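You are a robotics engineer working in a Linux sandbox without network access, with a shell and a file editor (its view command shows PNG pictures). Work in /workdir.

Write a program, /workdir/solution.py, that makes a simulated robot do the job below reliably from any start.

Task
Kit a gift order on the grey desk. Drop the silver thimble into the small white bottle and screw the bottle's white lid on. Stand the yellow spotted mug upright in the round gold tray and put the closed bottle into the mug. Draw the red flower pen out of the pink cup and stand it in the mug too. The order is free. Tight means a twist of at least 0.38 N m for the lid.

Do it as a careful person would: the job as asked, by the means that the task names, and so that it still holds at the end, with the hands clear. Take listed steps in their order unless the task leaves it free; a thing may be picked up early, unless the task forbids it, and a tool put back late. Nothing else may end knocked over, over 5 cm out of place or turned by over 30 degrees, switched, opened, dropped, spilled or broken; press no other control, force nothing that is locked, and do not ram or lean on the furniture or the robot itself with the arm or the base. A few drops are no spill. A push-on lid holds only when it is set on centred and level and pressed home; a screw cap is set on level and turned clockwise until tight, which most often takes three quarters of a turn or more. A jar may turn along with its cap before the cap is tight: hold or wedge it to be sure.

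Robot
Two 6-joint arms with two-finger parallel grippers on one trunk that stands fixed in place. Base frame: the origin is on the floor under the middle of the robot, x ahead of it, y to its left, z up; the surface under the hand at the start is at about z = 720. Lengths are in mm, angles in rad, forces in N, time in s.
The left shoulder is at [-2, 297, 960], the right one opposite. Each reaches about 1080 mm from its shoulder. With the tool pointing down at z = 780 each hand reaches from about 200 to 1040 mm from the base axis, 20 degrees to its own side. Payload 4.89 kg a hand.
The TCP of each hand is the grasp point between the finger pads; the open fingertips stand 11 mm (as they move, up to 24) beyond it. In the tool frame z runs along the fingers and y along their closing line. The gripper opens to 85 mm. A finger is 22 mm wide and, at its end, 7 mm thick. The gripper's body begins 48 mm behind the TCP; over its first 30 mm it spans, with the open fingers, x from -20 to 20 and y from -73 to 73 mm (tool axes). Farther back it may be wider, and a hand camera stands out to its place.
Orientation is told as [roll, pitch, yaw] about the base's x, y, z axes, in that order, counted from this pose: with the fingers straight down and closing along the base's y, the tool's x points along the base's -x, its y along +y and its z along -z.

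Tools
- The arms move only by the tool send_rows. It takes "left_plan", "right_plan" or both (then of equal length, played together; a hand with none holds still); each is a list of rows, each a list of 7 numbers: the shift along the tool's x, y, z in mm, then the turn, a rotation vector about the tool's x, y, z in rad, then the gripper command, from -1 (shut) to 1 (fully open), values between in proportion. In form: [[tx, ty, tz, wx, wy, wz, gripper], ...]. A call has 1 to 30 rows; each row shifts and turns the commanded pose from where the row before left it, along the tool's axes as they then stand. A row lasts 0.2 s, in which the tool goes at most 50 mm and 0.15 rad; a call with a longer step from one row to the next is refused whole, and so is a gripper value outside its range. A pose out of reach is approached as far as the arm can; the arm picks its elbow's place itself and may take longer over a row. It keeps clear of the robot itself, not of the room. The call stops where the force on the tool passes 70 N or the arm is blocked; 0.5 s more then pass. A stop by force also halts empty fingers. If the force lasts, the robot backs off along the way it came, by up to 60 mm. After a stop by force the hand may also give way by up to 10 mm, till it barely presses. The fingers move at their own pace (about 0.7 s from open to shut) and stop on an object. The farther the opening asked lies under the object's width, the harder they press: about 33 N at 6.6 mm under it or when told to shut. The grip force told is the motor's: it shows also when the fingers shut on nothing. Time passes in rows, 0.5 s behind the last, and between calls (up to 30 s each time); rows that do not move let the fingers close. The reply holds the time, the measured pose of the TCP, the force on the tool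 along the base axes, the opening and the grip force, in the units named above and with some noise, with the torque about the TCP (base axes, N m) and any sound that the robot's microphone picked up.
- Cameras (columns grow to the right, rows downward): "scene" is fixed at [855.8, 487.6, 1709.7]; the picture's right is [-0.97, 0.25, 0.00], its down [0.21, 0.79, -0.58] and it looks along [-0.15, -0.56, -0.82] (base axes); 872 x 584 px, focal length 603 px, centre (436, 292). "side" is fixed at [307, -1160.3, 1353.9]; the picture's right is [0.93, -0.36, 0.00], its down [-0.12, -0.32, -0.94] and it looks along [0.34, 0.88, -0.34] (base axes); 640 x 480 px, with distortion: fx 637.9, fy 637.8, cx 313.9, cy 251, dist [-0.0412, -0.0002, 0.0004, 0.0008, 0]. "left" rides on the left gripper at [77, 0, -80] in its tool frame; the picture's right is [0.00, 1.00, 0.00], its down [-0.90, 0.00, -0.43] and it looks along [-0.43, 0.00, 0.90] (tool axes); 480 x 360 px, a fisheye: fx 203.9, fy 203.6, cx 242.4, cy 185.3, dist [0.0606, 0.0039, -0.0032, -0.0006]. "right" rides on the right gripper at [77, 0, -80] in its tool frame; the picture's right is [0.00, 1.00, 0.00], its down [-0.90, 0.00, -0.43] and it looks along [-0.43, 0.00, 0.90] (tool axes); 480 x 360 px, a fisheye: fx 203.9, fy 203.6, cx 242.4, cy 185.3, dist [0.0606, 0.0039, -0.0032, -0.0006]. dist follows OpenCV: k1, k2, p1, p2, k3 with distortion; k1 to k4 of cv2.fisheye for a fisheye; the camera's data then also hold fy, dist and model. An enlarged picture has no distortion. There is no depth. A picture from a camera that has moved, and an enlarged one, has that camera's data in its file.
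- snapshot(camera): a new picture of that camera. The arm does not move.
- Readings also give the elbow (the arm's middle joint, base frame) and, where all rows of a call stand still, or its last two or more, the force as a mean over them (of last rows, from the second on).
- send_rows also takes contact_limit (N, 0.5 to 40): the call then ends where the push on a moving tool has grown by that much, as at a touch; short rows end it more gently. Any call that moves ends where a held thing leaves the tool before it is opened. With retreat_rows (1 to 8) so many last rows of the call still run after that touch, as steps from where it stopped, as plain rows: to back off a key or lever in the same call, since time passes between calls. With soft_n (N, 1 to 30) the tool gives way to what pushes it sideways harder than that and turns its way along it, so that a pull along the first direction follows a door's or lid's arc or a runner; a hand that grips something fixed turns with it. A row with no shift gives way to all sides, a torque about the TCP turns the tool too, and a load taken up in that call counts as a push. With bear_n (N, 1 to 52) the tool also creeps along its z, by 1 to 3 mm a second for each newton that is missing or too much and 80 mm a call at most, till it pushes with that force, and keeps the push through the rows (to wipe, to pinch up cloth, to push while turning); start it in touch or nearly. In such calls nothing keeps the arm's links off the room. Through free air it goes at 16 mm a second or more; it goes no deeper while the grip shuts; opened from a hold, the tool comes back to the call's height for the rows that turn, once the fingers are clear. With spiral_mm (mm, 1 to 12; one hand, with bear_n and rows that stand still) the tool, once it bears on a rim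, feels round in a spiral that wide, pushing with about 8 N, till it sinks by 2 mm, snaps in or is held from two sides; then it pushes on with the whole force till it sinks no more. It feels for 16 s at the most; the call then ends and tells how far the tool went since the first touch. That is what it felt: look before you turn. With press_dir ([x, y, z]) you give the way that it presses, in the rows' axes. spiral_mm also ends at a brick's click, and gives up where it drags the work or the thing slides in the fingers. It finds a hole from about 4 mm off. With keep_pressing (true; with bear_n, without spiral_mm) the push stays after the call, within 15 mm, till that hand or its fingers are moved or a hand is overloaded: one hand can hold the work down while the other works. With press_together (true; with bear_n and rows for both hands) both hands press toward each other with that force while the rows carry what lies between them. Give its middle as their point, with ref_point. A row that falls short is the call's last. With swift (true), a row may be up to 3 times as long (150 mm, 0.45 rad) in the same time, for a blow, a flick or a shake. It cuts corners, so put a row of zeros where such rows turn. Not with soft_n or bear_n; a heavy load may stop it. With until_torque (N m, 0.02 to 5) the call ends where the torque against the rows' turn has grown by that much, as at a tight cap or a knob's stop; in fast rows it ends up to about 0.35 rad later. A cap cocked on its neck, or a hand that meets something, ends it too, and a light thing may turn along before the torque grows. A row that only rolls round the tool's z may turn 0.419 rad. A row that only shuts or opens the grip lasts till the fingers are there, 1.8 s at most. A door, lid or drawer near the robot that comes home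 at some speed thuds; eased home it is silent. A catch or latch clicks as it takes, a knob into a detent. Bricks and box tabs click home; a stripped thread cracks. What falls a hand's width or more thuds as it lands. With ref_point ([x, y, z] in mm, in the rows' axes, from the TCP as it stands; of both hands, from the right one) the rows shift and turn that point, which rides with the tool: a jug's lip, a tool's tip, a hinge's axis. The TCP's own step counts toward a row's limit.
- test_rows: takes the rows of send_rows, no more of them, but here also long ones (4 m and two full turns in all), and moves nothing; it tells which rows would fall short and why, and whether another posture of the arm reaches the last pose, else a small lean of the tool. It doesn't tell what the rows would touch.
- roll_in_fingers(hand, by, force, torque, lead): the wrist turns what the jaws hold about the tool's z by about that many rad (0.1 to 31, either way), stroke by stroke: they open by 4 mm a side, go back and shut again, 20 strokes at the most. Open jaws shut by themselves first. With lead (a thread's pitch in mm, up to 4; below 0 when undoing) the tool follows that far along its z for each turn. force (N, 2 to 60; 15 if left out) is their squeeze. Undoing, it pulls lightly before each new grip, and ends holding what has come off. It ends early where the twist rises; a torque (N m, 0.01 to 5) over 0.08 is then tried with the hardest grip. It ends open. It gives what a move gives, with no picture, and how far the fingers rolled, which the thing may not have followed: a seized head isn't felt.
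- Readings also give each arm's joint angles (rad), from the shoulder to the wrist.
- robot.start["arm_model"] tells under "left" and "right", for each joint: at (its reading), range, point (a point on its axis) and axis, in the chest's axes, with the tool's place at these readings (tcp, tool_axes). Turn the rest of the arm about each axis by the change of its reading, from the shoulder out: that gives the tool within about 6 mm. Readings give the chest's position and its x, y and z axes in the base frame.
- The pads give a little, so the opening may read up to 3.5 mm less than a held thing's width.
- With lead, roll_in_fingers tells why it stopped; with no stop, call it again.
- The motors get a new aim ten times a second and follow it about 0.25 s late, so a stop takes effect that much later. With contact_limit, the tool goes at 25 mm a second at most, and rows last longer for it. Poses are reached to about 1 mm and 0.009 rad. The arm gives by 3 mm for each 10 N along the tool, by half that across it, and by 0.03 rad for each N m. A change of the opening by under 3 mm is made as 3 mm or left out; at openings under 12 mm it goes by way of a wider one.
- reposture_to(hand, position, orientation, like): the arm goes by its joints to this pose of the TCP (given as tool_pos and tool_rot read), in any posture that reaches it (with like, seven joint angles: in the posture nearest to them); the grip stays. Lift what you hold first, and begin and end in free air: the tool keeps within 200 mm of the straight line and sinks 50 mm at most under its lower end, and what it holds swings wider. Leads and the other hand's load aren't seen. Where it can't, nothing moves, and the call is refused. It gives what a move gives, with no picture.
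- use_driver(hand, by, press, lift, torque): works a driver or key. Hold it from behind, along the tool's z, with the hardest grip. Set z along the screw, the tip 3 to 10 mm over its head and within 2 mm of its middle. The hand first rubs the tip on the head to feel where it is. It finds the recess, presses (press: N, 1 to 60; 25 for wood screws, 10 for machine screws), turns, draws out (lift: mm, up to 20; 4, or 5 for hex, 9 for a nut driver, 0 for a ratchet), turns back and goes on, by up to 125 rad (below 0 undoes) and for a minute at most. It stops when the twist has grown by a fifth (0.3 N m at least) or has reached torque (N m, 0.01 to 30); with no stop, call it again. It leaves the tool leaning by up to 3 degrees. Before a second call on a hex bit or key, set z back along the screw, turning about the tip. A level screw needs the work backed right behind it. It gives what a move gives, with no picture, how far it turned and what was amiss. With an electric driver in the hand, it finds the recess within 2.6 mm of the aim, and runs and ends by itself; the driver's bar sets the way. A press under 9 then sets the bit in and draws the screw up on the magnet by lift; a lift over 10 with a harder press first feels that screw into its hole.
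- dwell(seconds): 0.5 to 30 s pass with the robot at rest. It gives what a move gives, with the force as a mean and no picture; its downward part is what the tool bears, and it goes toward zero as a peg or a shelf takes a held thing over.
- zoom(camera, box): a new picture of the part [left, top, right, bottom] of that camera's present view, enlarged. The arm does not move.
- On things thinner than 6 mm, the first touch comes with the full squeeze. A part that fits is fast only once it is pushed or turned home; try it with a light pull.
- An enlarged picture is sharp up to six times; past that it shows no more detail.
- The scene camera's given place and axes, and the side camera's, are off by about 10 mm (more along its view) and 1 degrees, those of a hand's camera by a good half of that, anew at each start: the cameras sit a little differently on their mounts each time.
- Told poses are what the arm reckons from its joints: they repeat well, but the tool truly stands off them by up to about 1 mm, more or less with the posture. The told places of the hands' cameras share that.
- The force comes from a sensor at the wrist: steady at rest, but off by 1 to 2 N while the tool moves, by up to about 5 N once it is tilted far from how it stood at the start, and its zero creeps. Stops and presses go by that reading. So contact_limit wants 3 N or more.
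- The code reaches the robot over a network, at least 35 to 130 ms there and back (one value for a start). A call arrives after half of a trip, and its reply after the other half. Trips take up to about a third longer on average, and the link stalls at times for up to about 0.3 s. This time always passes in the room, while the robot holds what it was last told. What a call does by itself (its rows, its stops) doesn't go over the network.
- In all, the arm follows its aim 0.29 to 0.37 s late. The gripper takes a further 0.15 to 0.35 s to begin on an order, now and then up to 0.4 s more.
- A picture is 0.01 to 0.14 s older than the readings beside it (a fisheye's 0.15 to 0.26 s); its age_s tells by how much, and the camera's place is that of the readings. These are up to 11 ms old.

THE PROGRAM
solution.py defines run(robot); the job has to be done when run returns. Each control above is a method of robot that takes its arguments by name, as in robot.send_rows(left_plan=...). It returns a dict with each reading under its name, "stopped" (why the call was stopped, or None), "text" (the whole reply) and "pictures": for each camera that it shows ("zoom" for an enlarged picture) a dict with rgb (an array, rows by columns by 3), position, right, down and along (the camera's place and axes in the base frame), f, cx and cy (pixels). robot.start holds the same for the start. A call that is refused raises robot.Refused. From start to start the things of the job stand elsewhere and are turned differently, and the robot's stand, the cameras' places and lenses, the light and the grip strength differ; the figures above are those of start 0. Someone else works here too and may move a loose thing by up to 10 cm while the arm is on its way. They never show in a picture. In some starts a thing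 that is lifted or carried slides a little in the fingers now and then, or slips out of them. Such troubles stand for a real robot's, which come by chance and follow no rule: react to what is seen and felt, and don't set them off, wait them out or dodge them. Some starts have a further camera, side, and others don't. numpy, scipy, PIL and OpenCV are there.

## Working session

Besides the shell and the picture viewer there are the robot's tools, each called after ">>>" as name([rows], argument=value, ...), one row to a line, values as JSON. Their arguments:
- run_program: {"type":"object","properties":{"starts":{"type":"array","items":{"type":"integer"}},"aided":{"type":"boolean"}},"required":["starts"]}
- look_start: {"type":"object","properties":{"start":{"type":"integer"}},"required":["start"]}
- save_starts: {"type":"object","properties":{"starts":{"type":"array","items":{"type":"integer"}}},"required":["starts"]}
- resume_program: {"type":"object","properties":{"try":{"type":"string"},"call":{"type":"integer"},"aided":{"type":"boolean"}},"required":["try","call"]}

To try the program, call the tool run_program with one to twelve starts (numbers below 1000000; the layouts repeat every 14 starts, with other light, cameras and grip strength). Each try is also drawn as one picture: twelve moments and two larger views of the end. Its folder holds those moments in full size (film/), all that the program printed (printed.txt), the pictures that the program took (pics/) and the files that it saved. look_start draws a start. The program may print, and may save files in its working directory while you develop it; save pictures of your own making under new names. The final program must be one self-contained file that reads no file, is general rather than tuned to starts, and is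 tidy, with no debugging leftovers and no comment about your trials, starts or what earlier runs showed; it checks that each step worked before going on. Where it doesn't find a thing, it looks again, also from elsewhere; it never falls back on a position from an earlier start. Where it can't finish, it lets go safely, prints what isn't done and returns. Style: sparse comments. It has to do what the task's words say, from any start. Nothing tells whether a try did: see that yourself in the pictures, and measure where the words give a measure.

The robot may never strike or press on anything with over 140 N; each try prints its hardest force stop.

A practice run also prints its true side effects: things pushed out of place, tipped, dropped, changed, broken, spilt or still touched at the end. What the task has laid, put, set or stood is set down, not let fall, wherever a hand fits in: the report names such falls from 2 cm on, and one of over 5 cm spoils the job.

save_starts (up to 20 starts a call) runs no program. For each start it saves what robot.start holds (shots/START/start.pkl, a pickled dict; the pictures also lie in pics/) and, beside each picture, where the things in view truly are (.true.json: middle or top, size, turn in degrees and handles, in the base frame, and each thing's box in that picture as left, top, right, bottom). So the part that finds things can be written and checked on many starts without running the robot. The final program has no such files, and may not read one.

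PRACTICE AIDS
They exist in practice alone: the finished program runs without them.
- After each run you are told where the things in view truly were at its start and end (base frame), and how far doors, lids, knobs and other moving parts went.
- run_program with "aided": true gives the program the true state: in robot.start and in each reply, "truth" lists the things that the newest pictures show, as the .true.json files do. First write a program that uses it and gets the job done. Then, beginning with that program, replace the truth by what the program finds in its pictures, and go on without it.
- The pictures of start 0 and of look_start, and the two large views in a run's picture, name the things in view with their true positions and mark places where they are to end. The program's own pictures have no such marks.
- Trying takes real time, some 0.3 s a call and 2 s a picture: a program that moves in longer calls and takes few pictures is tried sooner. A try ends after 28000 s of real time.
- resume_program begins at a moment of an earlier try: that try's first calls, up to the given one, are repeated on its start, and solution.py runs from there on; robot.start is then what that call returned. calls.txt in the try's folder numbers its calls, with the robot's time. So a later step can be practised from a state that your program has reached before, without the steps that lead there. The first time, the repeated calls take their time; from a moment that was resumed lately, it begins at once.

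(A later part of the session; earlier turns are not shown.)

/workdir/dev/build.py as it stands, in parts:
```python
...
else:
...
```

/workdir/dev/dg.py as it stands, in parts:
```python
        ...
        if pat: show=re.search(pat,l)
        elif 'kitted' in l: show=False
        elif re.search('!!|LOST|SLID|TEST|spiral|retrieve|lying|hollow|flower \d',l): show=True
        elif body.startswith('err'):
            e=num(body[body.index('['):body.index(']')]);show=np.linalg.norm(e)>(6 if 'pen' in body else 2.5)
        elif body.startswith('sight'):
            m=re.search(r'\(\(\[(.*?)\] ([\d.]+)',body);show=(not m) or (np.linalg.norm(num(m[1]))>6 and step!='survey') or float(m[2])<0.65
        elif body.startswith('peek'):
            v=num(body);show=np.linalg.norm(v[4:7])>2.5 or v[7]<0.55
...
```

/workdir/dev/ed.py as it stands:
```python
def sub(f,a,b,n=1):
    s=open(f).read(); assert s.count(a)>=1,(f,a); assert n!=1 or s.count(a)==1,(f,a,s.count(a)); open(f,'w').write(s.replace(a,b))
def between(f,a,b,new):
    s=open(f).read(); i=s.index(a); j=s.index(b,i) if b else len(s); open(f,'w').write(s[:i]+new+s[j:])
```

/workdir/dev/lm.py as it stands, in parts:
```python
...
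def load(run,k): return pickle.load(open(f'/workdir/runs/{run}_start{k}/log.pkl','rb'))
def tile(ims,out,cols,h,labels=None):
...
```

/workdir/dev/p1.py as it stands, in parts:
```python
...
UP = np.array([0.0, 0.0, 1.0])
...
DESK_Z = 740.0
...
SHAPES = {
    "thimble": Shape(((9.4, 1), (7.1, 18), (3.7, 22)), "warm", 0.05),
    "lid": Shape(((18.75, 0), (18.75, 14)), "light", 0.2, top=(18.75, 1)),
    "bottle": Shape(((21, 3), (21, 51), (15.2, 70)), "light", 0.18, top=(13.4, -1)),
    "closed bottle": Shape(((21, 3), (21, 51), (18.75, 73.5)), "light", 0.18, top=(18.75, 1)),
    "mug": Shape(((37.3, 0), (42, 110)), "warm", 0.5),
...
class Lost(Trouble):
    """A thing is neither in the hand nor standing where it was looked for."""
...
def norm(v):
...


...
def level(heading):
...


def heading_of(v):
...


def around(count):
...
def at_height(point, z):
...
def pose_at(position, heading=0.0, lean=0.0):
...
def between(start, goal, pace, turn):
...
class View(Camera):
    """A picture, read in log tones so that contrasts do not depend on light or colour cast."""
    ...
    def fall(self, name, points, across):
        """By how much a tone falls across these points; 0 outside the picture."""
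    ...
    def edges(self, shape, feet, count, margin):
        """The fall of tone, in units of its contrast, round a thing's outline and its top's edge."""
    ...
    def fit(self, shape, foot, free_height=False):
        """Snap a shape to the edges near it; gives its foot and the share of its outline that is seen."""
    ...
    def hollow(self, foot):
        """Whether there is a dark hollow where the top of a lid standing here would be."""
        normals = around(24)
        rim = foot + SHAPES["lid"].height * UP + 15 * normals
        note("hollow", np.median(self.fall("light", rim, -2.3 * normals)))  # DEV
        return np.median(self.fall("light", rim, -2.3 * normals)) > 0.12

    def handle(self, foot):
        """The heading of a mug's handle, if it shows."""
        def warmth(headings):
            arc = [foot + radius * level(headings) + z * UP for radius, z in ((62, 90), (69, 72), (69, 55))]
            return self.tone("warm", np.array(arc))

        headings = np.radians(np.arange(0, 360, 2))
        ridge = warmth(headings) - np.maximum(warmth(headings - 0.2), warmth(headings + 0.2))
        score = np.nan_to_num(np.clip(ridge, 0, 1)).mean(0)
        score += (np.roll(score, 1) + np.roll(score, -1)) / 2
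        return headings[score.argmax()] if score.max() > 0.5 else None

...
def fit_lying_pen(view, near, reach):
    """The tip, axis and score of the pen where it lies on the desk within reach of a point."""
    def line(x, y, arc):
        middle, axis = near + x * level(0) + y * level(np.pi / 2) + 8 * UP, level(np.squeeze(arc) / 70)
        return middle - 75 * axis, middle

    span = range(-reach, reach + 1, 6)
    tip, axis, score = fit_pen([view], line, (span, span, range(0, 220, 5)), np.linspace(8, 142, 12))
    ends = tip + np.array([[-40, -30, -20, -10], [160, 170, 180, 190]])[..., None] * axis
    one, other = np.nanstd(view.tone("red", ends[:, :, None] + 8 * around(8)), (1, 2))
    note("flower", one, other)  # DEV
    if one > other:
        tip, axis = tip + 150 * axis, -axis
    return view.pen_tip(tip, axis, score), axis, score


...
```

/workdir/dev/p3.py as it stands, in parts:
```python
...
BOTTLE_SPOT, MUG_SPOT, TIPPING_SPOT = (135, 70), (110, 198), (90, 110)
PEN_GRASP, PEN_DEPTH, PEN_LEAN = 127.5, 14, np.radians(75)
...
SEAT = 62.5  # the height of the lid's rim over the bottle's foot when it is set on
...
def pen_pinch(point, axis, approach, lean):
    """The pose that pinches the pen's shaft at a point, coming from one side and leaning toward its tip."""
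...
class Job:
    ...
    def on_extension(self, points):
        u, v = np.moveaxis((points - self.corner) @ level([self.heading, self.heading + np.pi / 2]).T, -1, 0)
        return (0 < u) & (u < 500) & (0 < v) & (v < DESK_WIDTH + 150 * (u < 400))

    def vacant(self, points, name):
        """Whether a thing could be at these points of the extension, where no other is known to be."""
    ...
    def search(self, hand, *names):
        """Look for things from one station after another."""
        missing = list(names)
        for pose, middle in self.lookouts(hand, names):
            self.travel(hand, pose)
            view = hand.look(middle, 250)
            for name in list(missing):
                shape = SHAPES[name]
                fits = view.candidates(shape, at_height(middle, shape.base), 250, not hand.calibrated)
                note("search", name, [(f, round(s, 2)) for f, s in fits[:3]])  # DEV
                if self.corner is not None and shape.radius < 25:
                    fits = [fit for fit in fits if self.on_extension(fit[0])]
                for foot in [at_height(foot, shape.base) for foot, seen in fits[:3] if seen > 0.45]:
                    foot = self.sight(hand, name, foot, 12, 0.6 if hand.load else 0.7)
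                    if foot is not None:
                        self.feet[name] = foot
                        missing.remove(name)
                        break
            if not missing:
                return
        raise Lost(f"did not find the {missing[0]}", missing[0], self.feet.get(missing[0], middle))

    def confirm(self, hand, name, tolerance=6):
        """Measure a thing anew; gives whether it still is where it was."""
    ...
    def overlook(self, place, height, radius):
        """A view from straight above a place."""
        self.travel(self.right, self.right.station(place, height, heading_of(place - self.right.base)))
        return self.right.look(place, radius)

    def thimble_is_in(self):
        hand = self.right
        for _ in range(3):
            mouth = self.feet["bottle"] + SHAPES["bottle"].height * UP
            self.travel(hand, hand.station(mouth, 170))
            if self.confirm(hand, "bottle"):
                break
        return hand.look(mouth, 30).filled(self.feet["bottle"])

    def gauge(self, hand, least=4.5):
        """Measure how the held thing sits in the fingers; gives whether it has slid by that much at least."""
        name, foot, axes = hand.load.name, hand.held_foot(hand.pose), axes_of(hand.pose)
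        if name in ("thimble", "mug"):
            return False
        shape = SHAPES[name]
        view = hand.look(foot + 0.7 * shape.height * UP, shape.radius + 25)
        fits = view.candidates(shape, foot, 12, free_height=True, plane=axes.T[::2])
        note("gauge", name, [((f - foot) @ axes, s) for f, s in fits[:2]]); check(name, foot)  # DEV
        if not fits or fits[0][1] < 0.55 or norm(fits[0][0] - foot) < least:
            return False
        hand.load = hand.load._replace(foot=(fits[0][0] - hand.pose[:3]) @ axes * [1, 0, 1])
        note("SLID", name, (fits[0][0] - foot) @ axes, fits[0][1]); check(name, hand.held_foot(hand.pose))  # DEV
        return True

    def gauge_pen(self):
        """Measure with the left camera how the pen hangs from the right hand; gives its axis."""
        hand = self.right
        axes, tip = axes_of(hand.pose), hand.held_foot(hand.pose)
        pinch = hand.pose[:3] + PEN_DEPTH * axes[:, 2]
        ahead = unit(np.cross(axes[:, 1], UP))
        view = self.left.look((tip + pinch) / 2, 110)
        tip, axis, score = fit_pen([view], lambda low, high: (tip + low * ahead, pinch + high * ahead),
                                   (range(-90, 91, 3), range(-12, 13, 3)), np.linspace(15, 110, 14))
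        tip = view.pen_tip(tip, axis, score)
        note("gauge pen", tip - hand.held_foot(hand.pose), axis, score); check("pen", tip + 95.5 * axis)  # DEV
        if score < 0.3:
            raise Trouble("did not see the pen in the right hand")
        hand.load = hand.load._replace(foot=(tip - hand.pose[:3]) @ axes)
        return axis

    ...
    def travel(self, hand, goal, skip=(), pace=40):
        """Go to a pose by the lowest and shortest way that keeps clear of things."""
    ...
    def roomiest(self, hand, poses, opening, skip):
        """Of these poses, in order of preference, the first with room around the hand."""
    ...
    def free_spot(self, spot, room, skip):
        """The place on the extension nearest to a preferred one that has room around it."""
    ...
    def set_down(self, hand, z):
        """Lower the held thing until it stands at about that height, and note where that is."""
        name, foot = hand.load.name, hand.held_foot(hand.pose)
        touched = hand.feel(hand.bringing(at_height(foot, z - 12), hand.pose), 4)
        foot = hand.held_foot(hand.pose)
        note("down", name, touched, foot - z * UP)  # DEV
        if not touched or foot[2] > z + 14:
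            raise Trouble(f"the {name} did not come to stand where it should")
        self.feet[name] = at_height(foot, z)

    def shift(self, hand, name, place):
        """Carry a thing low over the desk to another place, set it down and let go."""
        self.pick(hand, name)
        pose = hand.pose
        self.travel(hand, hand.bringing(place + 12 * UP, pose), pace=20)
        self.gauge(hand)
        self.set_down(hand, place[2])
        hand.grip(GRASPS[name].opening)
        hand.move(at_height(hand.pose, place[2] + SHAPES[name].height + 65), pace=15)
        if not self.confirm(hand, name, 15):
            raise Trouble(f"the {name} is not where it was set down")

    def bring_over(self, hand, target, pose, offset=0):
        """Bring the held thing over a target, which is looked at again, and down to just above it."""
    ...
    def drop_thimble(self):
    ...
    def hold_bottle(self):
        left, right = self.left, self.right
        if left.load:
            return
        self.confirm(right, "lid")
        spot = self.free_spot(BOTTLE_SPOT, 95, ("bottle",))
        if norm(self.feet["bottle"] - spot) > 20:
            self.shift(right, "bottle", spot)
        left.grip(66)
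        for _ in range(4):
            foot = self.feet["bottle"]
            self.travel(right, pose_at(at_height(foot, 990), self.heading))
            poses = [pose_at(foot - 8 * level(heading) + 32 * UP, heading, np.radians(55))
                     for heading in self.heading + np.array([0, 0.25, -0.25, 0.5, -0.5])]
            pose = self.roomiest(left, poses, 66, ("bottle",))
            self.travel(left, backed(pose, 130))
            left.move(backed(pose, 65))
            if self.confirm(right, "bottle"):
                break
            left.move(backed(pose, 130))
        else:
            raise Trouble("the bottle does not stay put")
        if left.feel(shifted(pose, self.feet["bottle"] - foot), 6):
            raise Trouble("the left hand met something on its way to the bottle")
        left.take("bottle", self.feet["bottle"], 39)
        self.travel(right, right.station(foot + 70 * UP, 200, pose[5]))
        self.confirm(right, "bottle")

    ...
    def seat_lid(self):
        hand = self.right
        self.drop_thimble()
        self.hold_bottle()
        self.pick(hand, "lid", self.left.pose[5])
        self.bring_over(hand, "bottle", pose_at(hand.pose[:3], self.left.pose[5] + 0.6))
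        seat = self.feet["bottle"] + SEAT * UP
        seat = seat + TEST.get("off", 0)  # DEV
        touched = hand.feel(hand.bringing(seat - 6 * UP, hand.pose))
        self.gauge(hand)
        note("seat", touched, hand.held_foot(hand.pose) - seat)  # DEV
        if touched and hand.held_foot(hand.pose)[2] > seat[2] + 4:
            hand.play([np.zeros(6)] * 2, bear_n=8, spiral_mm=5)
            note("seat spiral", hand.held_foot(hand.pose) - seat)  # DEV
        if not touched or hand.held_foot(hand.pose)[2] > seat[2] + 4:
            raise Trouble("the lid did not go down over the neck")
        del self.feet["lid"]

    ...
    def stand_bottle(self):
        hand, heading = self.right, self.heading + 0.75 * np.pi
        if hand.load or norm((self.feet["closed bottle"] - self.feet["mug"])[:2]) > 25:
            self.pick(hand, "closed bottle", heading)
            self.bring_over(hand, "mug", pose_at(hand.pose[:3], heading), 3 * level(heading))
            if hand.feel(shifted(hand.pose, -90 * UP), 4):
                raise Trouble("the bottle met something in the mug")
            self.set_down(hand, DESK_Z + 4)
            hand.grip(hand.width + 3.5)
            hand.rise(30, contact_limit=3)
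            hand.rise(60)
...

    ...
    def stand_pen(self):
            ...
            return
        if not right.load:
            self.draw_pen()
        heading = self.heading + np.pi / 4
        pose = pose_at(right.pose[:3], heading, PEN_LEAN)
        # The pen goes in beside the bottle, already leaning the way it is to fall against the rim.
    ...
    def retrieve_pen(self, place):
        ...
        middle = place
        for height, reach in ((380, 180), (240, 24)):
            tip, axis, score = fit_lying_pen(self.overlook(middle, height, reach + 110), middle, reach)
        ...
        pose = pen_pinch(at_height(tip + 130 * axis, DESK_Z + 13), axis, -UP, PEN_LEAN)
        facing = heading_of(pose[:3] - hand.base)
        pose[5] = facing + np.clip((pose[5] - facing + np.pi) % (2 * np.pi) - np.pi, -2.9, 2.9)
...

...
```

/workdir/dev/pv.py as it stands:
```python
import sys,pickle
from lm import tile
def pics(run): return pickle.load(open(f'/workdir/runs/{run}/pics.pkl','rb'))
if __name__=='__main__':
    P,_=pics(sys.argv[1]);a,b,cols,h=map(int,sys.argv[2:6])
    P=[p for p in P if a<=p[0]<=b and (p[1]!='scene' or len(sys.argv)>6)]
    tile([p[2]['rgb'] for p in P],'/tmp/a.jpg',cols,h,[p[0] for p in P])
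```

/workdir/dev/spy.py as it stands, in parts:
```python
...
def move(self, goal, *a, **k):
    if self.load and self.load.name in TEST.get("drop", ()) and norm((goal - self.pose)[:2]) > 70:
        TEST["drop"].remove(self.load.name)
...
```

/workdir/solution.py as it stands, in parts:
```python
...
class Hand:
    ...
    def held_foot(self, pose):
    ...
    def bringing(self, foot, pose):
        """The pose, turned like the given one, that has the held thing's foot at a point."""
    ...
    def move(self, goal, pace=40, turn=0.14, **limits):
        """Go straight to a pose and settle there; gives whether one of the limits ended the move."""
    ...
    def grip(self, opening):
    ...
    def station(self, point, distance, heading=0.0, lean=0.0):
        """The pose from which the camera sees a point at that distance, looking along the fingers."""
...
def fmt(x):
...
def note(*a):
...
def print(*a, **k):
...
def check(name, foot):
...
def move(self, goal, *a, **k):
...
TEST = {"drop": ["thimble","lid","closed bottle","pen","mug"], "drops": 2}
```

```bash
cd /workdir/dev; python3 dg.py 022 "" 190 2>/dev/null | grep -v "did not find\|Stopped\|sight right lid" | awk '/^==/{n=0} n++<17' | cut -c1-200
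```

```text
== 022_start15
  survey 8 t11    err lid [-3.6 -3.4] tilt 0 z (740 755)
  drop_thim 84 t125 TEST DROP thimble [725.3 -214.6 872.6]
  drop_thim 87 t130 !! Trouble: the thimble slipped out of the right hand.
  drop_thim 101 t146 retrieve thimble [588.9 -231.6 740.0] 10 0.79 [591.5 -230.5 740.0] 0.58
  stage_mug 247 t400 TEST DROP mug [814.3 -193.0 751.7]
  stage_mug 253 t410 down mug True [699.5 -99.0 10.8]
  serve_mug 352 t568 sight left mug [868.4 57.9 740.0] (([-1.8 -0.4 0.0] 0.56))
== 022_start16
  survey 9 t12    err lid [3.7 -7.3] tilt 0 z (740 755)
  drop_thim 99 t149 sight right bottle [630.3 -167.4 740.0] (([20.4 -6.8 0.0] 0.24) ([6.8 -26.3 0.0] 0.15))
  drop_thim 99 t149 LOST bottle
  seat_lid 172 t259 TEST DROP lid [626.7 -141.2 872.7]
  seat_lid 175 t263 !! Trouble: the lid slipped out of the right hand.
  seat_lid 180 t269 hollow -0.02
  seat_lid 184 t276    err lid [-120.8 -97.6] tilt 0 z (740 755)
  seat_lid 188 t280 LOST lid
  seat_lid 232 t330 hollow -0.02
  seat_lid 236 t336    err lid [-121.1 -97.8] tilt 0 z (740 755)
  seat_lid 239 t339 LOST lid
  seat_lid 281 t386 hollow -0.03
  seat_lid 285 t391    err lid [-120.7 -97.4] tilt 0 z (740 755)
  seat_lid 288 t395 LOST lid
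  seat_lid 332 t444 hollow -0.08
  seat_lid 337 t451    err lid [-119.8 -97.7] tilt 0 z (740 755)
== 022_start17
  survey 6 t8    err lid [2.4 8.8] tilt 0 z (740 755)
  seat_lid 151 t223 TEST DROP lid [651.0 -120.4 872.3]
  seat_lid 154 t228 !! Trouble: the lid slipped out of the right hand.
  seat_lid 160 t235 hollow -0.07
  seat_lid 165 t242    err lid [-120.5 -97.9] tilt 0 z (740 755)
  seat_lid 168 t245 LOST lid
  seat_lid 172 t250    err lid [-65.9 -41.7] tilt 0 z (740 755)
  seat_lid 179 t261    err lid [-66.8 -41.7] tilt 0 z (740 755)
  seat_lid 183 t267 !! Trouble: the right hand met something on its way down to the lid.
  seat_lid 190 t274    err lid [-66.4 -41.8] tilt 0 z (740 755)
  seat_lid 193 t278 !! Trouble: the right hand met something on its way down to the lid.
  seat_lid 202 t288    err lid [-66.4 -41.8] tilt 0 z (740 755)
  seat_lid 205 t292 !! Trouble: the right hand met something on its way down to the lid.
  seat_lid 212 t299    err lid [-66.7 -41.6] tilt 0 z (740 755)
  seat_lid 216 t304 !! Trouble: the right hand met something on its way down to the lid.
== 022_start18
  survey 6 t9    err lid [-4.9 -0.2] tilt 0 z (740 755)
  drop_thim 102 t152 TEST DROP thimble [702.4 -227.5 872.1]
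  drop_thim 105 t156 !! Trouble: the thimble slipped out of the right hand.
  drop_thim 118 t170 retrieve thimble [602.5 -254.0 740.0] 200 0.83 [605.2 -252.8 740.0] 0.42
  drop_thim 141 t210 stop right stopped in row 4 (right hand): the held thing left the tool; the commanded pose is now the [555.5 -110.1 791.4 -0.01 -0.79 -0.79] 0
  drop_thim 141 t210 !! Trouble: the thimble slipped out of the right hand.
  drop_thim 160 t236 retrieve thimble [592.0 -145.1 740.0] 150 0.47 [593.3 -146.0 740.0] 1
  stand_pen 385 t608 TEST DROP pen [708.3 -177.4 869.2]
  stand_pen 388 t612 !! Trouble: the pen slipped out of the right hand.
  stand_pen 403 t637    err pen [-271.3 110.5 81.1] tilt 88 z (729 770)
  stand_pen 408 t646 flower 0 0.27
  stand_pen 408 t646 lying pen [826.4 -174.2 748.0] [0.98 0.20 0] 0.18
  stand_pen 421 t666    err pen [-271.2 110.1 81.1] tilt 88 z (729 770)
  stand_pen 426 t675 flower 0 0.28
  stand_pen 426 t675 lying pen [825.3 -173.6 748.0] [0.98 0.20 0] 0.18
  stand_pen 439 t695    err pen [-271.6 110.2 80.5] tilt 88 z (729 770)
== 022_start19
  survey 6 t8    err lid [-4.9 6.8] tilt 0 z (740 755)
  drop_thim 99 t142 !! Trouble: the thimble is not in the bottle.
  seat_lid 119 t168 SLID bottle [-8.6 0.6 23.5] 0.97
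  seat_lid 119 t168    err bottle [7.6 0.2] tilt 0 z (752 822)
  seat_lid 120 t169 down bottle False [668.6 -173.8 -11.5]
  seat_lid 120 t169 !! Trouble: the bottle did not come to stand where it should.
  seat_lid 122 t169 LOST lid
  seat_lid 142 t187    err bottle [8.6 0.2] tilt 0 z (775 846)
  seat_lid 143 t190 down bottle False [660.5 -173.9 -11.9]
  seat_lid 143 t190 !! Trouble: the bottle did not come to stand where it should.
  seat_lid 145 t190 LOST lid
  seat_lid 169 t208 LOST lid
  seat_lid 196 t229 LOST lid
== 022_start20
  survey 6 t8    err lid [10.5 2.0] tilt 0 z (740 755)
  drop_thim 99 t140 stop right stopped in row 6 (right hand): the held thing left the tool; the commanded pose is now the [660.7 -134.8 902.0 -0 0 -0] 0
  drop_thim 99 t140 !! Trouble: the thimble slipped out of the right hand.
  drop_thim 114 t156 retrieve thimble [713.7 -132.3 740.0] 10 0.88 [715.5 -131.0 740.0] 0.68
  seat_lid 164 t234 LOST lid
  stage_mug 271 t412 TEST DROP mug [729.0 -114.4 751.5]
  stage_mug 278 t422 down mug True [667.5 -63.0 11.0]
  stand_bot 293 t442 stop right stopped in row 5 (right hand): the held thing left the tool; the commanded pose is now the [594.9 -171.9 930.2 0 0 1.58] 0
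  stand_bot 293 t442 !! Trouble: the closed bottle slipped out of the right hand.
  stand_bot 301 t453 retrieve closed bottle [490.7 -138.3 740.0] 310 0.46 [488.6 -134.3 740.0] 0.31
  stand_bot 301 t453    err closed bottle [25.7 163.7] tilt 92 z (-9 48)
  stand_bot 306 t460 retrieve closed bottle [730.6 -74.4 740.0] 230 0.38 [683.1 -77.5 740.0] 0.42
  stand_bot 306 t460    err closed bottle [265.6 227.6] tilt 92 z (-9 48)
  stand_bot 309 t464 retrieve closed bottle [619.8 7.4 740.0] 220 0.43 [645.2 -49.1 740.0] 0.43
  stand_bot 309 t464    err closed bottle [154.8 309.4] tilt 92 z (-9 48)
  stand_bot 315 t472 retrieve closed bottle [575.8 -197.8 740.0] 40 0.15 [594.9 -171.4 740.0] 0
```

```bash
cd /workdir/dev; grep -h "scene" ../runs/022_start20/log.txt | sed -n 2p | cut -c1-150;  grep -h "scene" ../runs/022_start1[67]/log.txt | grep -o "(lid.*" | sed -n '1p;6p'; grep -h "filled" ../runs/022_start*/log.txt | awk '{printf "%s ", $4}'; echo; grep "gauge bottle" ../runs/022_start19/log.txt | head -1; python3 - <<'E'
from pv import pics
from lm import tile
ims=[];lab=[]
for r,cs in (('022_start18',(403,408)),('022_start19',(99,100,101,119)),('022_start17',(155,160))):
    P,_=pics(r)
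    for p in P:
        if p[0] in cs: ims.append(p[2]['rgb']);lab.append(r[-2:]+':%d'%p[0])
tile(ims,'/tmp/a.jpg',4,300,lab)
E
```

```text
294 t442 scene ((thimble (435.00 -301.00 29.00) 37) (calcium bottle (437.00 -302.00 46.00) 17) (mug (680.00 -76.00 795.00) 0) (flower pen (874.00 -458
(lid (707.00 -70.00 747.00) 0))
(lid (707.00 -71.00 747.00) 0))
0.51 1.64 1.79 1.72 0.30 0.33 1.64 1.11 1.21 0.34 1.56 
119 t168 gauge bottle (([-8.6 0.6 23.5] 0.97) ([0.7 1.2 -1.0] 0.89))
```

View /tmp/a.jpg

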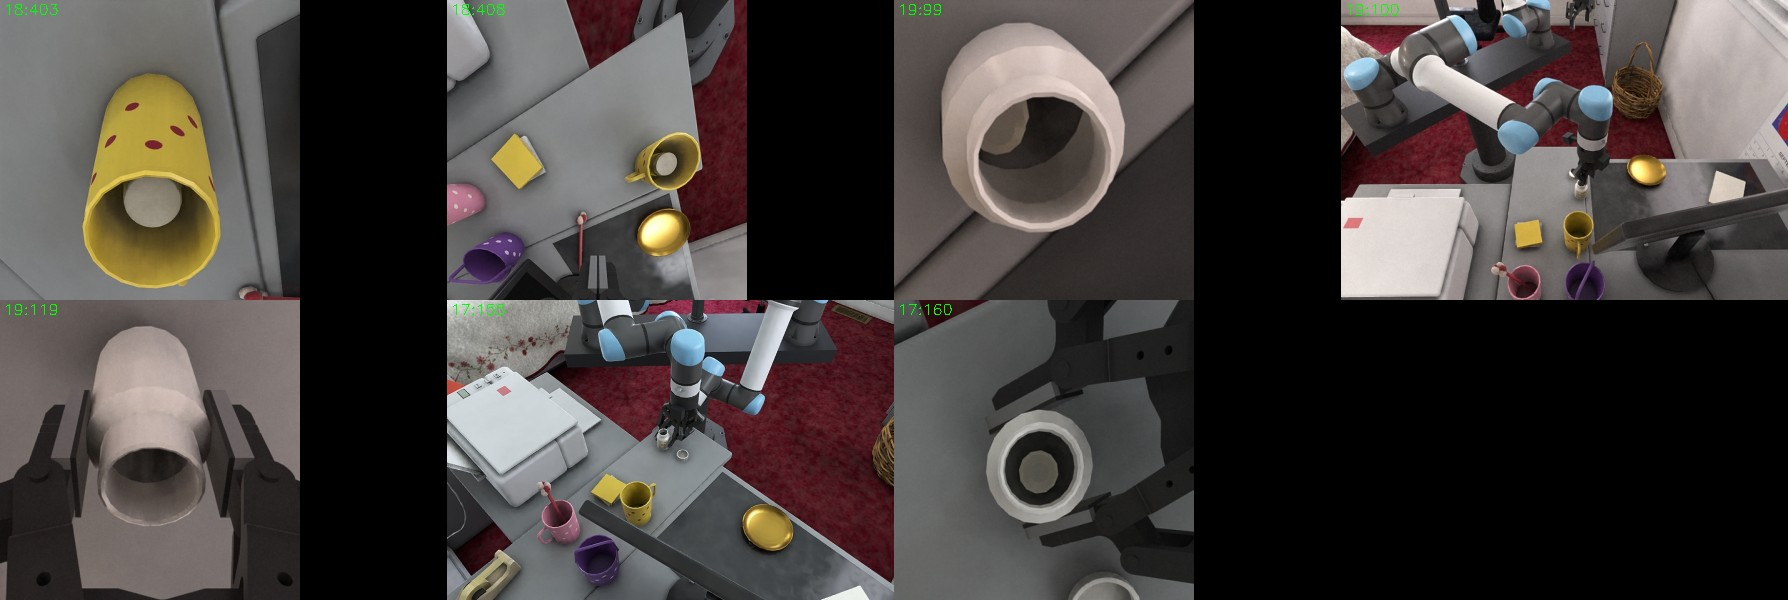

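```bash
cd /workdir/dev; python3 - <<'E'
from ed import *
f='p1.py'
between(f,'        normals = around(24)\n        rim = foot','    def handle(','''        top, normals = foot + SHAPES["lid"].height * UP, around(24)
        note("hollow", np.median(self.fall("light", top + 14 * normals, -3.3 * normals)))  # DEV
        return np.median(self.fall("light", top + 14 * normals, -3.3 * normals)) > 0.12

''')
between(f,'    ends = tip + np.array([[-40','    return view.pen_tip','''    along = np.arange(-50, 200)
    points, side = tip + along[:, None] * axis, np.cross(UP, axis)
    bulge = np.min([np.maximum(*(view.fall(tone, points + 13 * way, 7 * way) for tone in ("light", "red")))
                    for way in (side, -side)], 0)
    flower = along[np.convolve(np.clip(bulge, 0, 0.3), np.ones(31), "same").argmax()]
    note("flower", flower)  # DEV
    tip, axis = tip + flower * axis, axis * np.sign(flower - 75.5)
    tip = tip - 170 * axis
''')
f='p3.py'
sub(f,'150 * (u < 400)','150 * (u < 340)')
sub(f,'fits = [fit for fit in fits if self.on_extension(fit[0])]','fits = [fit for fit in fits if self.vacant(fit[0], name)]')
sub(f,'self.travel(hand, hand.station(mouth, 170))','self.travel(hand, hand.station(mouth, 170, heading_of(mouth - hand.base) + 1.5))')
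sub(f,'''        """A view from straight above a place."""
''','''        """A view from straight above a place, with the fingers out of the way."""
        self.right.grip(85)
''')
sub(f,'''        pose = hand.pose
        self.travel(hand, hand.bringing(place + 12 * UP, pose), pace=20)
        self.gauge(hand)
''','''        self.travel(hand, hand.bringing(place + 14 * UP, hand.pose), pace=20)
''')
sub(f,'at_height(foot, z - 12)','at_height(foot, z - 18)')
sub(f,'foot[2] > z + 14:','foot[2] > z + 16:')
between(f,'        if not fits or fits[0][1] < 0.55 or norm','    def gauge_pen','''        fits = [(seen - 0.008 * norm(place - foot), place) for place, seen in fits if norm(place - foot) < 18]
        score, place = max(fits, key=lambda fit: fit[0], default=(0, foot))
        if score < 0.5 or norm(place - foot) < least:
            return False
        hand.load = hand.load._replace(foot=(place - hand.pose[:3]) @ axes * [1, 0, 1])
        note("SLID", name, (place - foot) @ axes, score); check(name, hand.held_foot(hand.pose))  # DEV
        return True

''')
sub(f,'''        self.confirm(right, "lid")
        spot = self.free_spot(BOTTLE_SPOT, 95, ("bottle",))
        if norm(self.feet["bottle"] - spot) > 20:''','''        if not right.load:
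            self.confirm(right, "lid")
        spot = self.free_spot(BOTTLE_SPOT, 95, ("bottle",))
        if right.load or norm(self.feet["bottle"] - spot) > 20:''')
sub(f,'''        self.bring_over(hand, "bottle", pose_at(hand.pose[:3], self.left.pose[5] + 0.6))
        seat = self.feet["bottle"] + SEAT * UP
        seat = seat + TEST.get("off", 0)  # DEV
''','''        seat = self.feet["bottle"] + SEAT * UP
        pose = pose_at(seat, self.left.pose[5] + 0.6)
        self.travel(hand, hand.bringing(seat + 24 * UP, pose), pace=25)
        if self.gauge(hand, 3):
            hand.move(hand.bringing(seat + 24 * UP, pose))
''')
sub(f,'''            self.bring_over(hand, "mug", pose_at(hand.pose[:3], heading), 3 * level(heading))
''','''            pose = pose_at(hand.pose[:3], heading)
            if hand.held_foot(hand.pose)[2] < DESK_Z + 20:
                # It is lifted beside the mug, well away from the desk's edges.
                places = self.feet["mug"] + 88 * level(self.heading + np.array([-0.6, -0.9, -0.2, -1.3, -1.7])) + 14 * UP
                beside = self.roomiest(hand, [hand.bringing(place, pose) for place in places], 38, ("closed bottle",))
                self.travel(hand, beside, pace=20)
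            self.bring_over(hand, "mug", pose, 3 * level(heading))
''')
sub(f,'''        self.drop_thimble()
        self.hold_bottle()''','''        self.drop_thimble()
        self.hold_bottle()''')
between(f,'        for height, reach in ((380, 180), (240, 24)):','        facing = heading_of(pose','''        for height, reach, least in ((380, 204, 0.1), (240, 24, 0.3)):
            tip, axis, score = fit_lying_pen(self.overlook(middle, height, reach + 110), middle, reach)
            middle = at_height(tip + 85 * axis, DESK_Z)
            note("lying pen", tip, axis, score); check("pen", tip + 95 * axis)  # DEV
            if score < least or not self.on_extension(tip + 130 * axis):
                raise Lost("did not find the pen within reach on the desk", "pen", place)
        pose = pen_pinch(at_height(tip + 130 * axis, DESK_Z + 13), axis, -UP, PEN_LEAN)
''')
E
TEST='{}' python3 build.py; python3 - <<'E'
import sys,pickle,time; sys.path.insert(0,'/workdir'); import os; os.chdir('/tmp')
import solution as s, numpy as np
s.note=lambda *a: print(*[s.fmt(x) for x in a])
P,(d,H)=pickle.load(open('/workdir/runs/022_start18/pics.pkl','rb'))
for c,cam,p,t in P:
    if c in (408,426):
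        t0=time.time();print(s.fmt(s.fit_lying_pen(s.View(p,H[1][0]),np.array([708.,-177,740]),204)),time.time()-t0, p['f'])
P,(d,H)=pickle.load(open('/workdir/runs/022_start17/pics.pkl','rb'))
for c,cam,p,t in P:
    if c==160: s.View(p,H[1][0]).hollow(d['feet']['bottle']+[0,0,62.5])
P,(d,H)=pickle.load(open('/workdir/runs/020_start1/pics.pkl','rb'))
for c,cam,p,t in P:
    if c==120: s.View(p,H[1][0]).hollow(np.array([599.6,-203,740]))
    if c==153: s.View(p,H[1][0]).hollow(np.array([563.3,-167.8,740]))
E
```

```text
flower -11
([1008.7 -128.3 748.0] [-0.96 -0.29 -0.00] 0.31) 1.6943848133087158 233.7
flower -11
([1010.0 -127.7 748.0] [-0.96 -0.29 -0.00] 0.30) 1.475661039352417 233.7
hollow 1.21
hollow 0.46
hollow -0.01
```

```bash
cd /workdir/dev; TEST='{"drop": ["lid","closed bottle","pen"], "drops": 3, "at": (0.05, 0.6)}' python3 build.py; sed -i 's/norm((goal - self.pose)\[:2\]) > 70:/norm((goal - self.pose)[:2]) > 60 and self.held_foot(goal)[2] > 800:/' spy.py;  TEST='{"drop": ["lid","closed bottle","pen"], "drops": 3, "at": (0.05, 0.6)}' python3 build.py
python3 - <<'E'
from ed import *
sub('dg.py',"show=np.linalg.norm(e)>(6 if 'pen' in body else 2.5)","show=(6 if 'pen' in body else 2.5)<np.linalg.norm(e)<30 and step!='survey'")
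sub('dg.py',"'kitted' in l:","'kitted' in l or 'LOST lid' in l:")
sub('dg.py',"or float(m[2])<0.65","or float(m[2])<0.6\n            show=show and not ('right lid' in body and not m)")
E
```

```text
(no output)
```

>>> run_program(starts=[21,22,23,24,25], aided=true)

```text
start 21: the program ran to its end; ended at 660 s after 459 calls; force stops 0; side effects: none; picture: runs/023_start21/film.png
truly, at the start (base frame, mm): thimble middle [750.0, -218.0, 751.0], turned -69.0 degrees; calcium bottle middle [745.0, -135.0, 775.0], turned 169.0 degrees; mug middle [895.0, -259.0, 795.0], turned -45.0 degrees; coin dish middle [931.0, 107.0, 752.0], turned 129.0 degrees; flower pen middle [873.0, -459.0, 830.0], turned -22.0 degrees; scanner lid middle [577.0, -637.0, 880.0], turned to -0.0 degrees (shut 0.0, open 65.0); printer ink door middle [456.0, -569.0, 813.0], turned to -0.0 degrees (shut 0.0, open 85.0); ink cartridge middle [488.0, -601.0, 804.0], turned -135.0 degrees; printer middle [548.0, -661.0, 854.0], turned -135.0 degrees; printer power key middle [373.0, -730.0, 872.0], slid to -0.0 (shut 0.0, open 2.0); printer copy key middle [398.0, -754.0, 872.0], slid to -0.0 (shut 0.0, open 2.0); printer scan key middle [423.0, -779.0, 872.0], slid to -0.0 (shut 0.0, open 2.0); memo pad middle [767.0, -342.0, 758.0], turned -33.0 degrees
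truly, at the end (base frame, mm): thimble middle [628.0, -222.0, 754.0], turned -147.0 degrees; calcium bottle middle [620.0, -235.0, 760.0], turned 148.0 degrees; mug middle [677.0, -78.0, 795.0], turned -51.0 degrees; coin dish middle [931.0, 107.0, 752.0], turned 129.0 degrees; flower pen middle [873.0, -459.0, 830.0], turned -22.0 degrees; lid middle [602.0, -261.0, 759.0], turned -45.0 degrees; memo pad middle [767.0, -342.0, 758.0], turned -33.0 degrees; memo pad middle [764.0, -339.0, 746.0], turned -45.0 degrees; monitor middle [1125.0, -81.0, 947.0], turned -123.0 degrees; small pail middle [997.0, -346.0, 817.0], turned -75.0 degrees; pen cup middle [902.0, -464.0, 795.0], turned -45.0 degrees
truly, parts that move: scanner lid turns from 0 (shut) to 65 (open) degrees: -0 at the start, -0 to -0 on the way, -0 at the end; printer ink door turns from 0 (shut) to 85 (open) degrees: -0 at the start, -0 to -0 on the way, -0 at the end; printer power key slides from 0 (shut) to 2 (open) mm: -0 at the start, -0 to -0 on the way, -0 at the end; printer copy key slides from 0 (shut) to 2 (open) mm: -0 at the start, -0 to -0 on the way, -0 at the end; printer scan key slides from 0 (shut) to 2 (open) mm: -0 at the start, -0 to -0 on the way, -0 at the end; monitor power key slides from 0 (shut) to 2 (open) mm: -0 at the start, -0 to -0 on the way, -0 at the end; top desk drawer slides from 0 (shut) to 336 (open) mm: 0 at the start, 0 to 0 on the way, 0 at the end; keyboard tray slides from 0 (shut) to 250 (open) mm: 0 at the start, 0 to 0 on the way, 0 at the end
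Trouble: the lid slipped out of the right hand.
Trouble: the closed bottle slipped out of the right hand.
Trouble: did not find the closed bottle.
Trouble: did not find the closed bottle.
Trouble: did not find the closed bottle.
Trouble: did not find the closed bottle.
Stopped: did not find the closed bottle. Not done: put the bottle into the mug; stand the pen in the mug; stand the mug in the tray; check the finished order.

start 22: the program ran to its end; ended at 629 s after 453 calls; force stops 0; side effects: none; picture: runs/023_start22/film.png
truly, at the start (base frame, mm): thimble middle [562.0, -165.0, 751.0], turned 91.0 degrees; calcium bottle middle [670.0, -273.0, 775.0], turned 85.0 degrees; mug middle [860.0, -294.0, 795.0], turned -45.0 degrees; coin dish middle [870.0, 31.0, 752.0], turned 138.0 degrees; flower pen middle [838.0, -494.0, 830.0], turned -22.0 degrees; scanner lid middle [542.0, -672.0, 880.0], turned to -0.0 degrees (shut 0.0, open 65.0); printer ink door middle [421.0, -604.0, 813.0], turned to -0.0 degrees (shut 0.0, open 85.0); ink cartridge middle [453.0, -636.0, 804.0], turned -135.0 degrees; printer middle [513.0, -696.0, 854.0], turned -135.0 degrees; printer power key middle [338.0, -765.0, 872.0], slid to -0.0 (shut 0.0, open 2.0); printer copy key middle [363.0, -790.0, 872.0], slid to -0.0 (shut 0.0, open 2.0); printer scan key middle [388.0, -814.0, 872.0], slid to -0.0 (shut 0.0, open 2.0); memo pad middle [731.0, -377.0, 758.0], turned -33.0 degrees; lid middle [672.0, -106.0, 747.0], turned -45.0 degrees; memo pad middle [728.0, -374.0, 746.0], turned -45.0 degrees
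truly, at the end (base frame, mm): thimble middle [607.0, -282.0, 754.0], turned -13.0 degrees; calcium bottle middle [610.0, -271.0, 760.0], turned 168.0 degrees; mug middle [640.0, -109.0, 795.0], turned -44.0 degrees; coin dish middle [870.0, 31.0, 752.0], turned 138.0 degrees; flower pen middle [838.0, -494.0, 830.0], turned -22.0 degrees; lid middle [601.0, -301.0, 759.0], turned -92.0 degrees; memo pad middle [731.0, -377.0, 758.0], turned -33.0 degrees; memo pad middle [728.0, -374.0, 746.0], turned -45.0 degrees; monitor power key middle [1009.0, -152.0, 758.0], slid to -0.0 (shut 0.0, open 2.0); monitor middle [1090.0, -116.0, 947.0], turned -123.0 degrees; small pail middle [962.0, -381.0, 817.0], turned -75.0 degrees; pen cup middle [867.0, -499.0, 795.0], turned -45.0 degrees
truly, parts that move: scanner lid turns from 0 (shut) to 65 (open) degrees: -0 at the start, -0 to -0 on the way, -0 at the end; printer ink door turns from 0 (shut) to 85 (open) degrees: -0 at the start, -0 to -0 on the way, -0 at the end; printer power key slides from 0 (shut) to 2 (open) mm: -0 at the start, -0 to -0 on the way, -0 at the end; printer copy key slides from 0 (shut) to 2 (open) mm: -0 at the start, -0 to -0 on the way, -0 at the end; printer scan key slides from 0 (shut) to 2 (open) mm: -0 at the start, -0 to -0 on the way, -0 at the end; monitor power key slides from 0 (shut) to 2 (open) mm: -0 at the start, -0 to -0 on the way, -0 at the end; keyboard tray slides from 0 (shut) to 250 (open) mm: 0 at the start, 0 to 0 on the way, 0 at the end; top desk drawer slides from 0 (shut) to 336 (open) mm: 0 at the start, 0 to 0 on the way, 0 at the end
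Trouble: the lid slipped out of the right hand.
Trouble: the right hand met something on its way down to the lid.
Trouble: the right hand met something on its way down to the lid.
Trouble: the closed bottle slipped out of the right hand.
Trouble: did not find the closed bottle.
Trouble: did not find the closed bottle.
Trouble: did not find the closed bottle.
Trouble: did not find the closed bottle.
Stopped: did not find the closed bottle. Not done: put the bottle into the mug; stand the pen in the mug; stand the mug in the tray; check the finished order.

start 23: the program ran to its end; ended at 666 s after 422 calls; force stops 0; side effects: none; picture: runs/023_start23/film.png
truly, at the start (base frame, mm): thimble middle [692.0, -307.0, 751.0], turned 67.0 degrees; calcium bottle middle [772.0, -210.0, 775.0], turned -136.0 degrees; mug middle [869.0, -292.0, 795.0], turned -40.0 degrees; coin dish middle [880.0, -24.0, 752.0], turned 92.0 degrees; flower pen middle [909.0, -494.0, 830.0], turned -22.0 degrees; printer ink door middle [491.0, -604.0, 813.0], turned to -0.0 degrees (shut 0.0, open 85.0); scanner lid middle [612.0, -672.0, 880.0], turned to -0.0 degrees (shut 0.0, open 65.0); ink cartridge middle [524.0, -636.0, 804.0], turned -135.0 degrees; printer power key middle [409.0, -765.0, 872.0], slid to -0.0 (shut 0.0, open 2.0); lid middle [743.0, -106.0, 747.0], turned -45.0 degrees; printer middle [583.0, -696.0, 854.0], turned -135.0 degrees; printer copy key middle [434.0, -790.0, 872.0], slid to -0.0 (shut 0.0, open 2.0); printer scan key middle [459.0, -814.0, 872.0], slid to -0.0 (shut 0.0, open 2.0)
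truly, at the end (base frame, mm): thimble middle [695.0, -301.0, 751.0], turned 15.0 degrees; calcium bottle middle [696.0, -295.0, 760.0], turned 172.0 degrees; mug middle [712.0, -108.0, 795.0], turned -38.0 degrees; coin dish middle [880.0, -24.0, 752.0], turned 92.0 degrees; flower pen middle [909.0, -494.0, 830.0], turned -22.0 degrees; lid middle [695.0, -327.0, 759.0], turned -9.0 degrees; memo pad middle [802.0, -377.0, 758.0], turned -33.0 degrees; memo pad middle [799.0, -374.0, 746.0], turned -45.0 degrees; monitor power key middle [1080.0, -152.0, 758.0], slid to -0.0 (shut 0.0, open 2.0); monitor middle [1160.0, -116.0, 947.0], turned -123.0 degrees; small pail middle [1033.0, -381.0, 817.0], turned -75.0 degrees; pen cup middle [938.0, -499.0, 795.0], turned -45.0 degrees
truly, parts that move: printer ink door turns from 0 (shut) to 85 (open) degrees: -0 at the start, -0 to -0 on the way, -0 at the end; scanner lid turns from 0 (shut) to 65 (open) degrees: -0 at the start, -0 to -0 on the way, -0 at the end; printer power key slides from 0 (shut) to 2 (open) mm: -0 at the start, -0 to -0 on the way, -0 at the end; printer copy key slides from 0 (shut) to 2 (open) mm: -0 at the start, -0 to -0 on the way, -0 at the end; printer scan key slides from 0 (shut) to 2 (open) mm: -0 at the start, -0 to -0 on the way, -0 at the end; monitor power key slides from 0 (shut) to 2 (open) mm: -0 at the start, -0 to -0 on the way, -0 at the end; top desk drawer slides from 0 (shut) to 336 (open) mm: 0 at the start, 0 to 0 on the way, 0 at the end; keyboard tray slides from 0 (shut) to 250 (open) mm: 0 at the start, 0 to 0 on the way, 0 at the end
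Trouble: the lid slipped out of the right hand.
Trouble: the closed bottle slipped out of the right hand.
Trouble: did not find the closed bottle.
Trouble: did not find the closed bottle.
Trouble: did not find the closed bottle.
Trouble: did not find the closed bottle.
Stopped: did not find the closed bottle. Not done: put the bottle into the mug; stand the pen in the mug; stand the mug in the tray; check the finished order.

start 24: the program ran to its end; ended at 716 s after 470 calls; force stops 0; side effects: none; picture: runs/023_start24/film.png
truly, at the start (base frame, mm): thimble middle [644.0, -57.0, 751.0], turned 26.0 degrees; calcium bottle middle [661.0, -164.0, 775.0], turned 2.0 degrees; mug middle [931.0, -223.0, 795.0], turned -45.0 degrees; coin dish middle [864.0, 97.0, 752.0], turned -149.0 degrees; flower pen middle [909.0, -423.0, 830.0], turned -22.0 degrees; scanner lid middle [612.0, -601.0, 880.0], turned to -0.0 degrees (shut 0.0, open 65.0); printer ink door middle [491.0, -533.0, 813.0], turned to -0.0 degrees (shut 0.0, open 85.0); ink cartridge middle [523.0, -565.0, 804.0], turned -135.0 degrees; printer power key middle [409.0, -694.0, 872.0], slid to -0.0 (shut 0.0, open 2.0); printer copy key middle [434.0, -719.0, 872.0], slid to -0.0 (shut 0.0, open 2.0); printer middle [583.0, -625.0, 854.0], turned -135.0 degrees; printer scan key middle [459.0, -744.0, 872.0], slid to -0.0 (shut 0.0, open 2.0)
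truly, at the end (base frame, mm): thimble middle [607.0, -72.0, 753.0], turned -156.0 degrees; calcium bottle middle [617.0, -76.0, 760.0], turned 64.0 degrees; mug middle [710.0, -39.0, 795.0], turned -47.0 degrees; coin dish middle [864.0, 97.0, 752.0], turned -149.0 degrees; flower pen middle [909.0, -423.0, 830.0], turned -22.0 degrees; lid middle [589.0, -61.0, 759.0], turned 64.0 degrees; memo pad middle [802.0, -307.0, 758.0], turned -33.0 degrees; memo pad middle [799.0, -304.0, 746.0], turned -45.0 degrees; monitor power key middle [1080.0, -81.0, 758.0], slid to -0.0 (shut 0.0, open 2.0); keyboard middle [955.0, 92.0, 644.0], turned -135.0 degrees; monitor middle [1160.0, -45.0, 947.0], turned -123.0 degrees; small pail middle [1032.0, -311.0, 817.0], turned -75.0 degrees
truly, parts that move: scanner lid turns from 0 (shut) to 65 (open) degrees: -0 at the start, -0 to -0 on the way, -0 at the end; printer ink door turns from 0 (shut) to 85 (open) degrees: -0 at the start, -0 to -0 on the way, -0 at the end; printer power key slides from 0 (shut) to 2 (open) mm: -0 at the start, -0 to -0 on the way, -0 at the end; printer copy key slides from 0 (shut) to 2 (open) mm: -0 at the start, -0 to -0 on the way, -0 at the end; printer scan key slides from 0 (shut) to 2 (open) mm: -0 at the start, -0 to -0 on the way, -0 at the end; monitor power key slides from 0 (shut) to 2 (open) mm: -0 at the start, -0 to -0 on the way, -0 at the end; top desk drawer slides from 0 (shut) to 336 (open) mm: 0 at the start, 0 to 0 on the way, 0 at the end; keyboard tray slides from 0 (shut) to 250 (open) mm: 0 at the start, 0 to 0 on the way, 0 at the end
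Trouble: the lid slipped out of the right hand.
Trouble: the closed bottle slipped out of the right hand.
Trouble: did not find the closed bottle.
Trouble: did not find the closed bottle.
Trouble: did not find the closed bottle.
Trouble: did not find the closed bottle.
Stopped: did not find the closed bottle. Not done: put the bottle into the mug; stand the pen in the mug; stand the mug in the tray; check the finished order.

start 25: the program ran to its end; ended at 823 s after 531 calls; force stops 0; side effects: flower pen was dropped, not set down; calcium bottle/cap was dropped, not set down; picture: runs/023_start25/film.png
truly, at the start (base frame, mm): thimble middle [617.0, -73.0, 751.0], turned 22.0 degrees; calcium bottle middle [748.0, -138.0, 775.0], turned -130.0 degrees; mug middle [899.0, -241.0, 795.0], turned -41.0 degrees; coin dish middle [911.0, 5.0, 752.0], turned -84.0 degrees; flower pen middle [944.0, -458.0, 830.0], turned -22.0 degrees; scanner lid middle [648.0, -637.0, 880.0], turned to -0.0 degrees (shut 0.0, open 65.0); printer ink door middle [527.0, -569.0, 813.0], turned to -0.0 degrees (shut 0.0, open 85.0); ink cartridge middle [559.0, -601.0, 804.0], turned -135.0 degrees; memo pad middle [837.0, -342.0, 758.0], turned -33.0 degrees; memo pad middle [835.0, -339.0, 746.0], turned -45.0 degrees; printer middle [619.0, -661.0, 854.0], turned -135.0 degrees; printer power key middle [444.0, -730.0, 872.0], slid to -0.0 (shut 0.0, open 2.0); pen cup middle [973.0, -463.0, 795.0], turned -45.0 degrees; printer copy key middle [469.0, -754.0, 872.0], slid to -0.0 (shut 0.0, open 2.0)
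truly, at the end (base frame, mm): thimble middle [741.0, -64.0, 759.0], turned 36.0 degrees; calcium bottle middle [735.0, -61.0, 779.0], turned -23.0 degrees; mug middle [747.0, -73.0, 795.0], turned -41.0 degrees; coin dish middle [911.0, 5.0, 752.0], turned -84.0 degrees; flower pen middle [794.0, -463.0, 729.0], turned 32.0 degrees; pen cup middle [973.0, -463.0, 795.0], turned -45.0 degrees; memo pad middle [837.0, -342.0, 758.0], turned -33.0 degrees; memo pad middle [835.0, -339.0, 746.0], turned -45.0 degrees; small pail middle [1068.0, -346.0, 817.0], turned -75.0 degrees; scanner lid middle [648.0, -637.0, 880.0], turned to -0.0 degrees (shut 0.0, open 65.0); tape dispenser middle [1103.0, -622.0, 776.0], turned -35.0 degrees; printer middle [619.0, -661.0, 854.0], turned -135.0 degrees; ink cartridge middle [559.0, -601.0, 804.0], turned -135.0 degrees; printer ink door middle [527.0, -569.0, 813.0], turned to -0.0 degrees (shut 0.0, open 85.0)
truly, parts that move: scanner lid turns from 0 (shut) to 65 (open) degrees: -0 at the start, -0 to -0 on the way, -0 at the end; printer ink door turns from 0 (shut) to 85 (open) degrees: -0 at the start, -0 to -0 on the way, -0 at the end; printer power key slides from 0 (shut) to 2 (open) mm: -0 at the start, -0 to -0 on the way, -0 at the end; printer copy key slides from 0 (shut) to 2 (open) mm: -0 at the start, -0 to -0 on the way, -0 at the end; monitor power key slides from 0 (shut) to 2 (open) mm: -0 at the start, -0 to -0 on the way, -0 at the end; printer scan key slides from 0 (shut) to 2 (open) mm: -0 at the start, -0 to -0 on the way, -0 at the end; top desk drawer slides from 0 (shut) to 336 (open) mm: 0 at the start, 0 to 0 on the way, 0 at the end; keyboard tray slides from 0 (shut) to 250 (open) mm: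 0 at the start, 0 to 0 on the way, 0 at the end
Trouble: the thimble does not go into the bottle's mouth.
Trouble: the lid slipped out of the right hand.
Trouble: the closed bottle slipped out of the right hand.
Trouble: the pen slipped out of the right hand.
Trouble: did not find the pen within reach on the desk.
Trouble: did not find the pen within reach on the desk.
Trouble: did not find the pen within reach on the desk.
Trouble: did not find the pen within reach on the desk.
Stopped: did not find the pen within reach on the desk. Not done: stand the pen in the mug; stand the mug in the tray; check the finished order.
```

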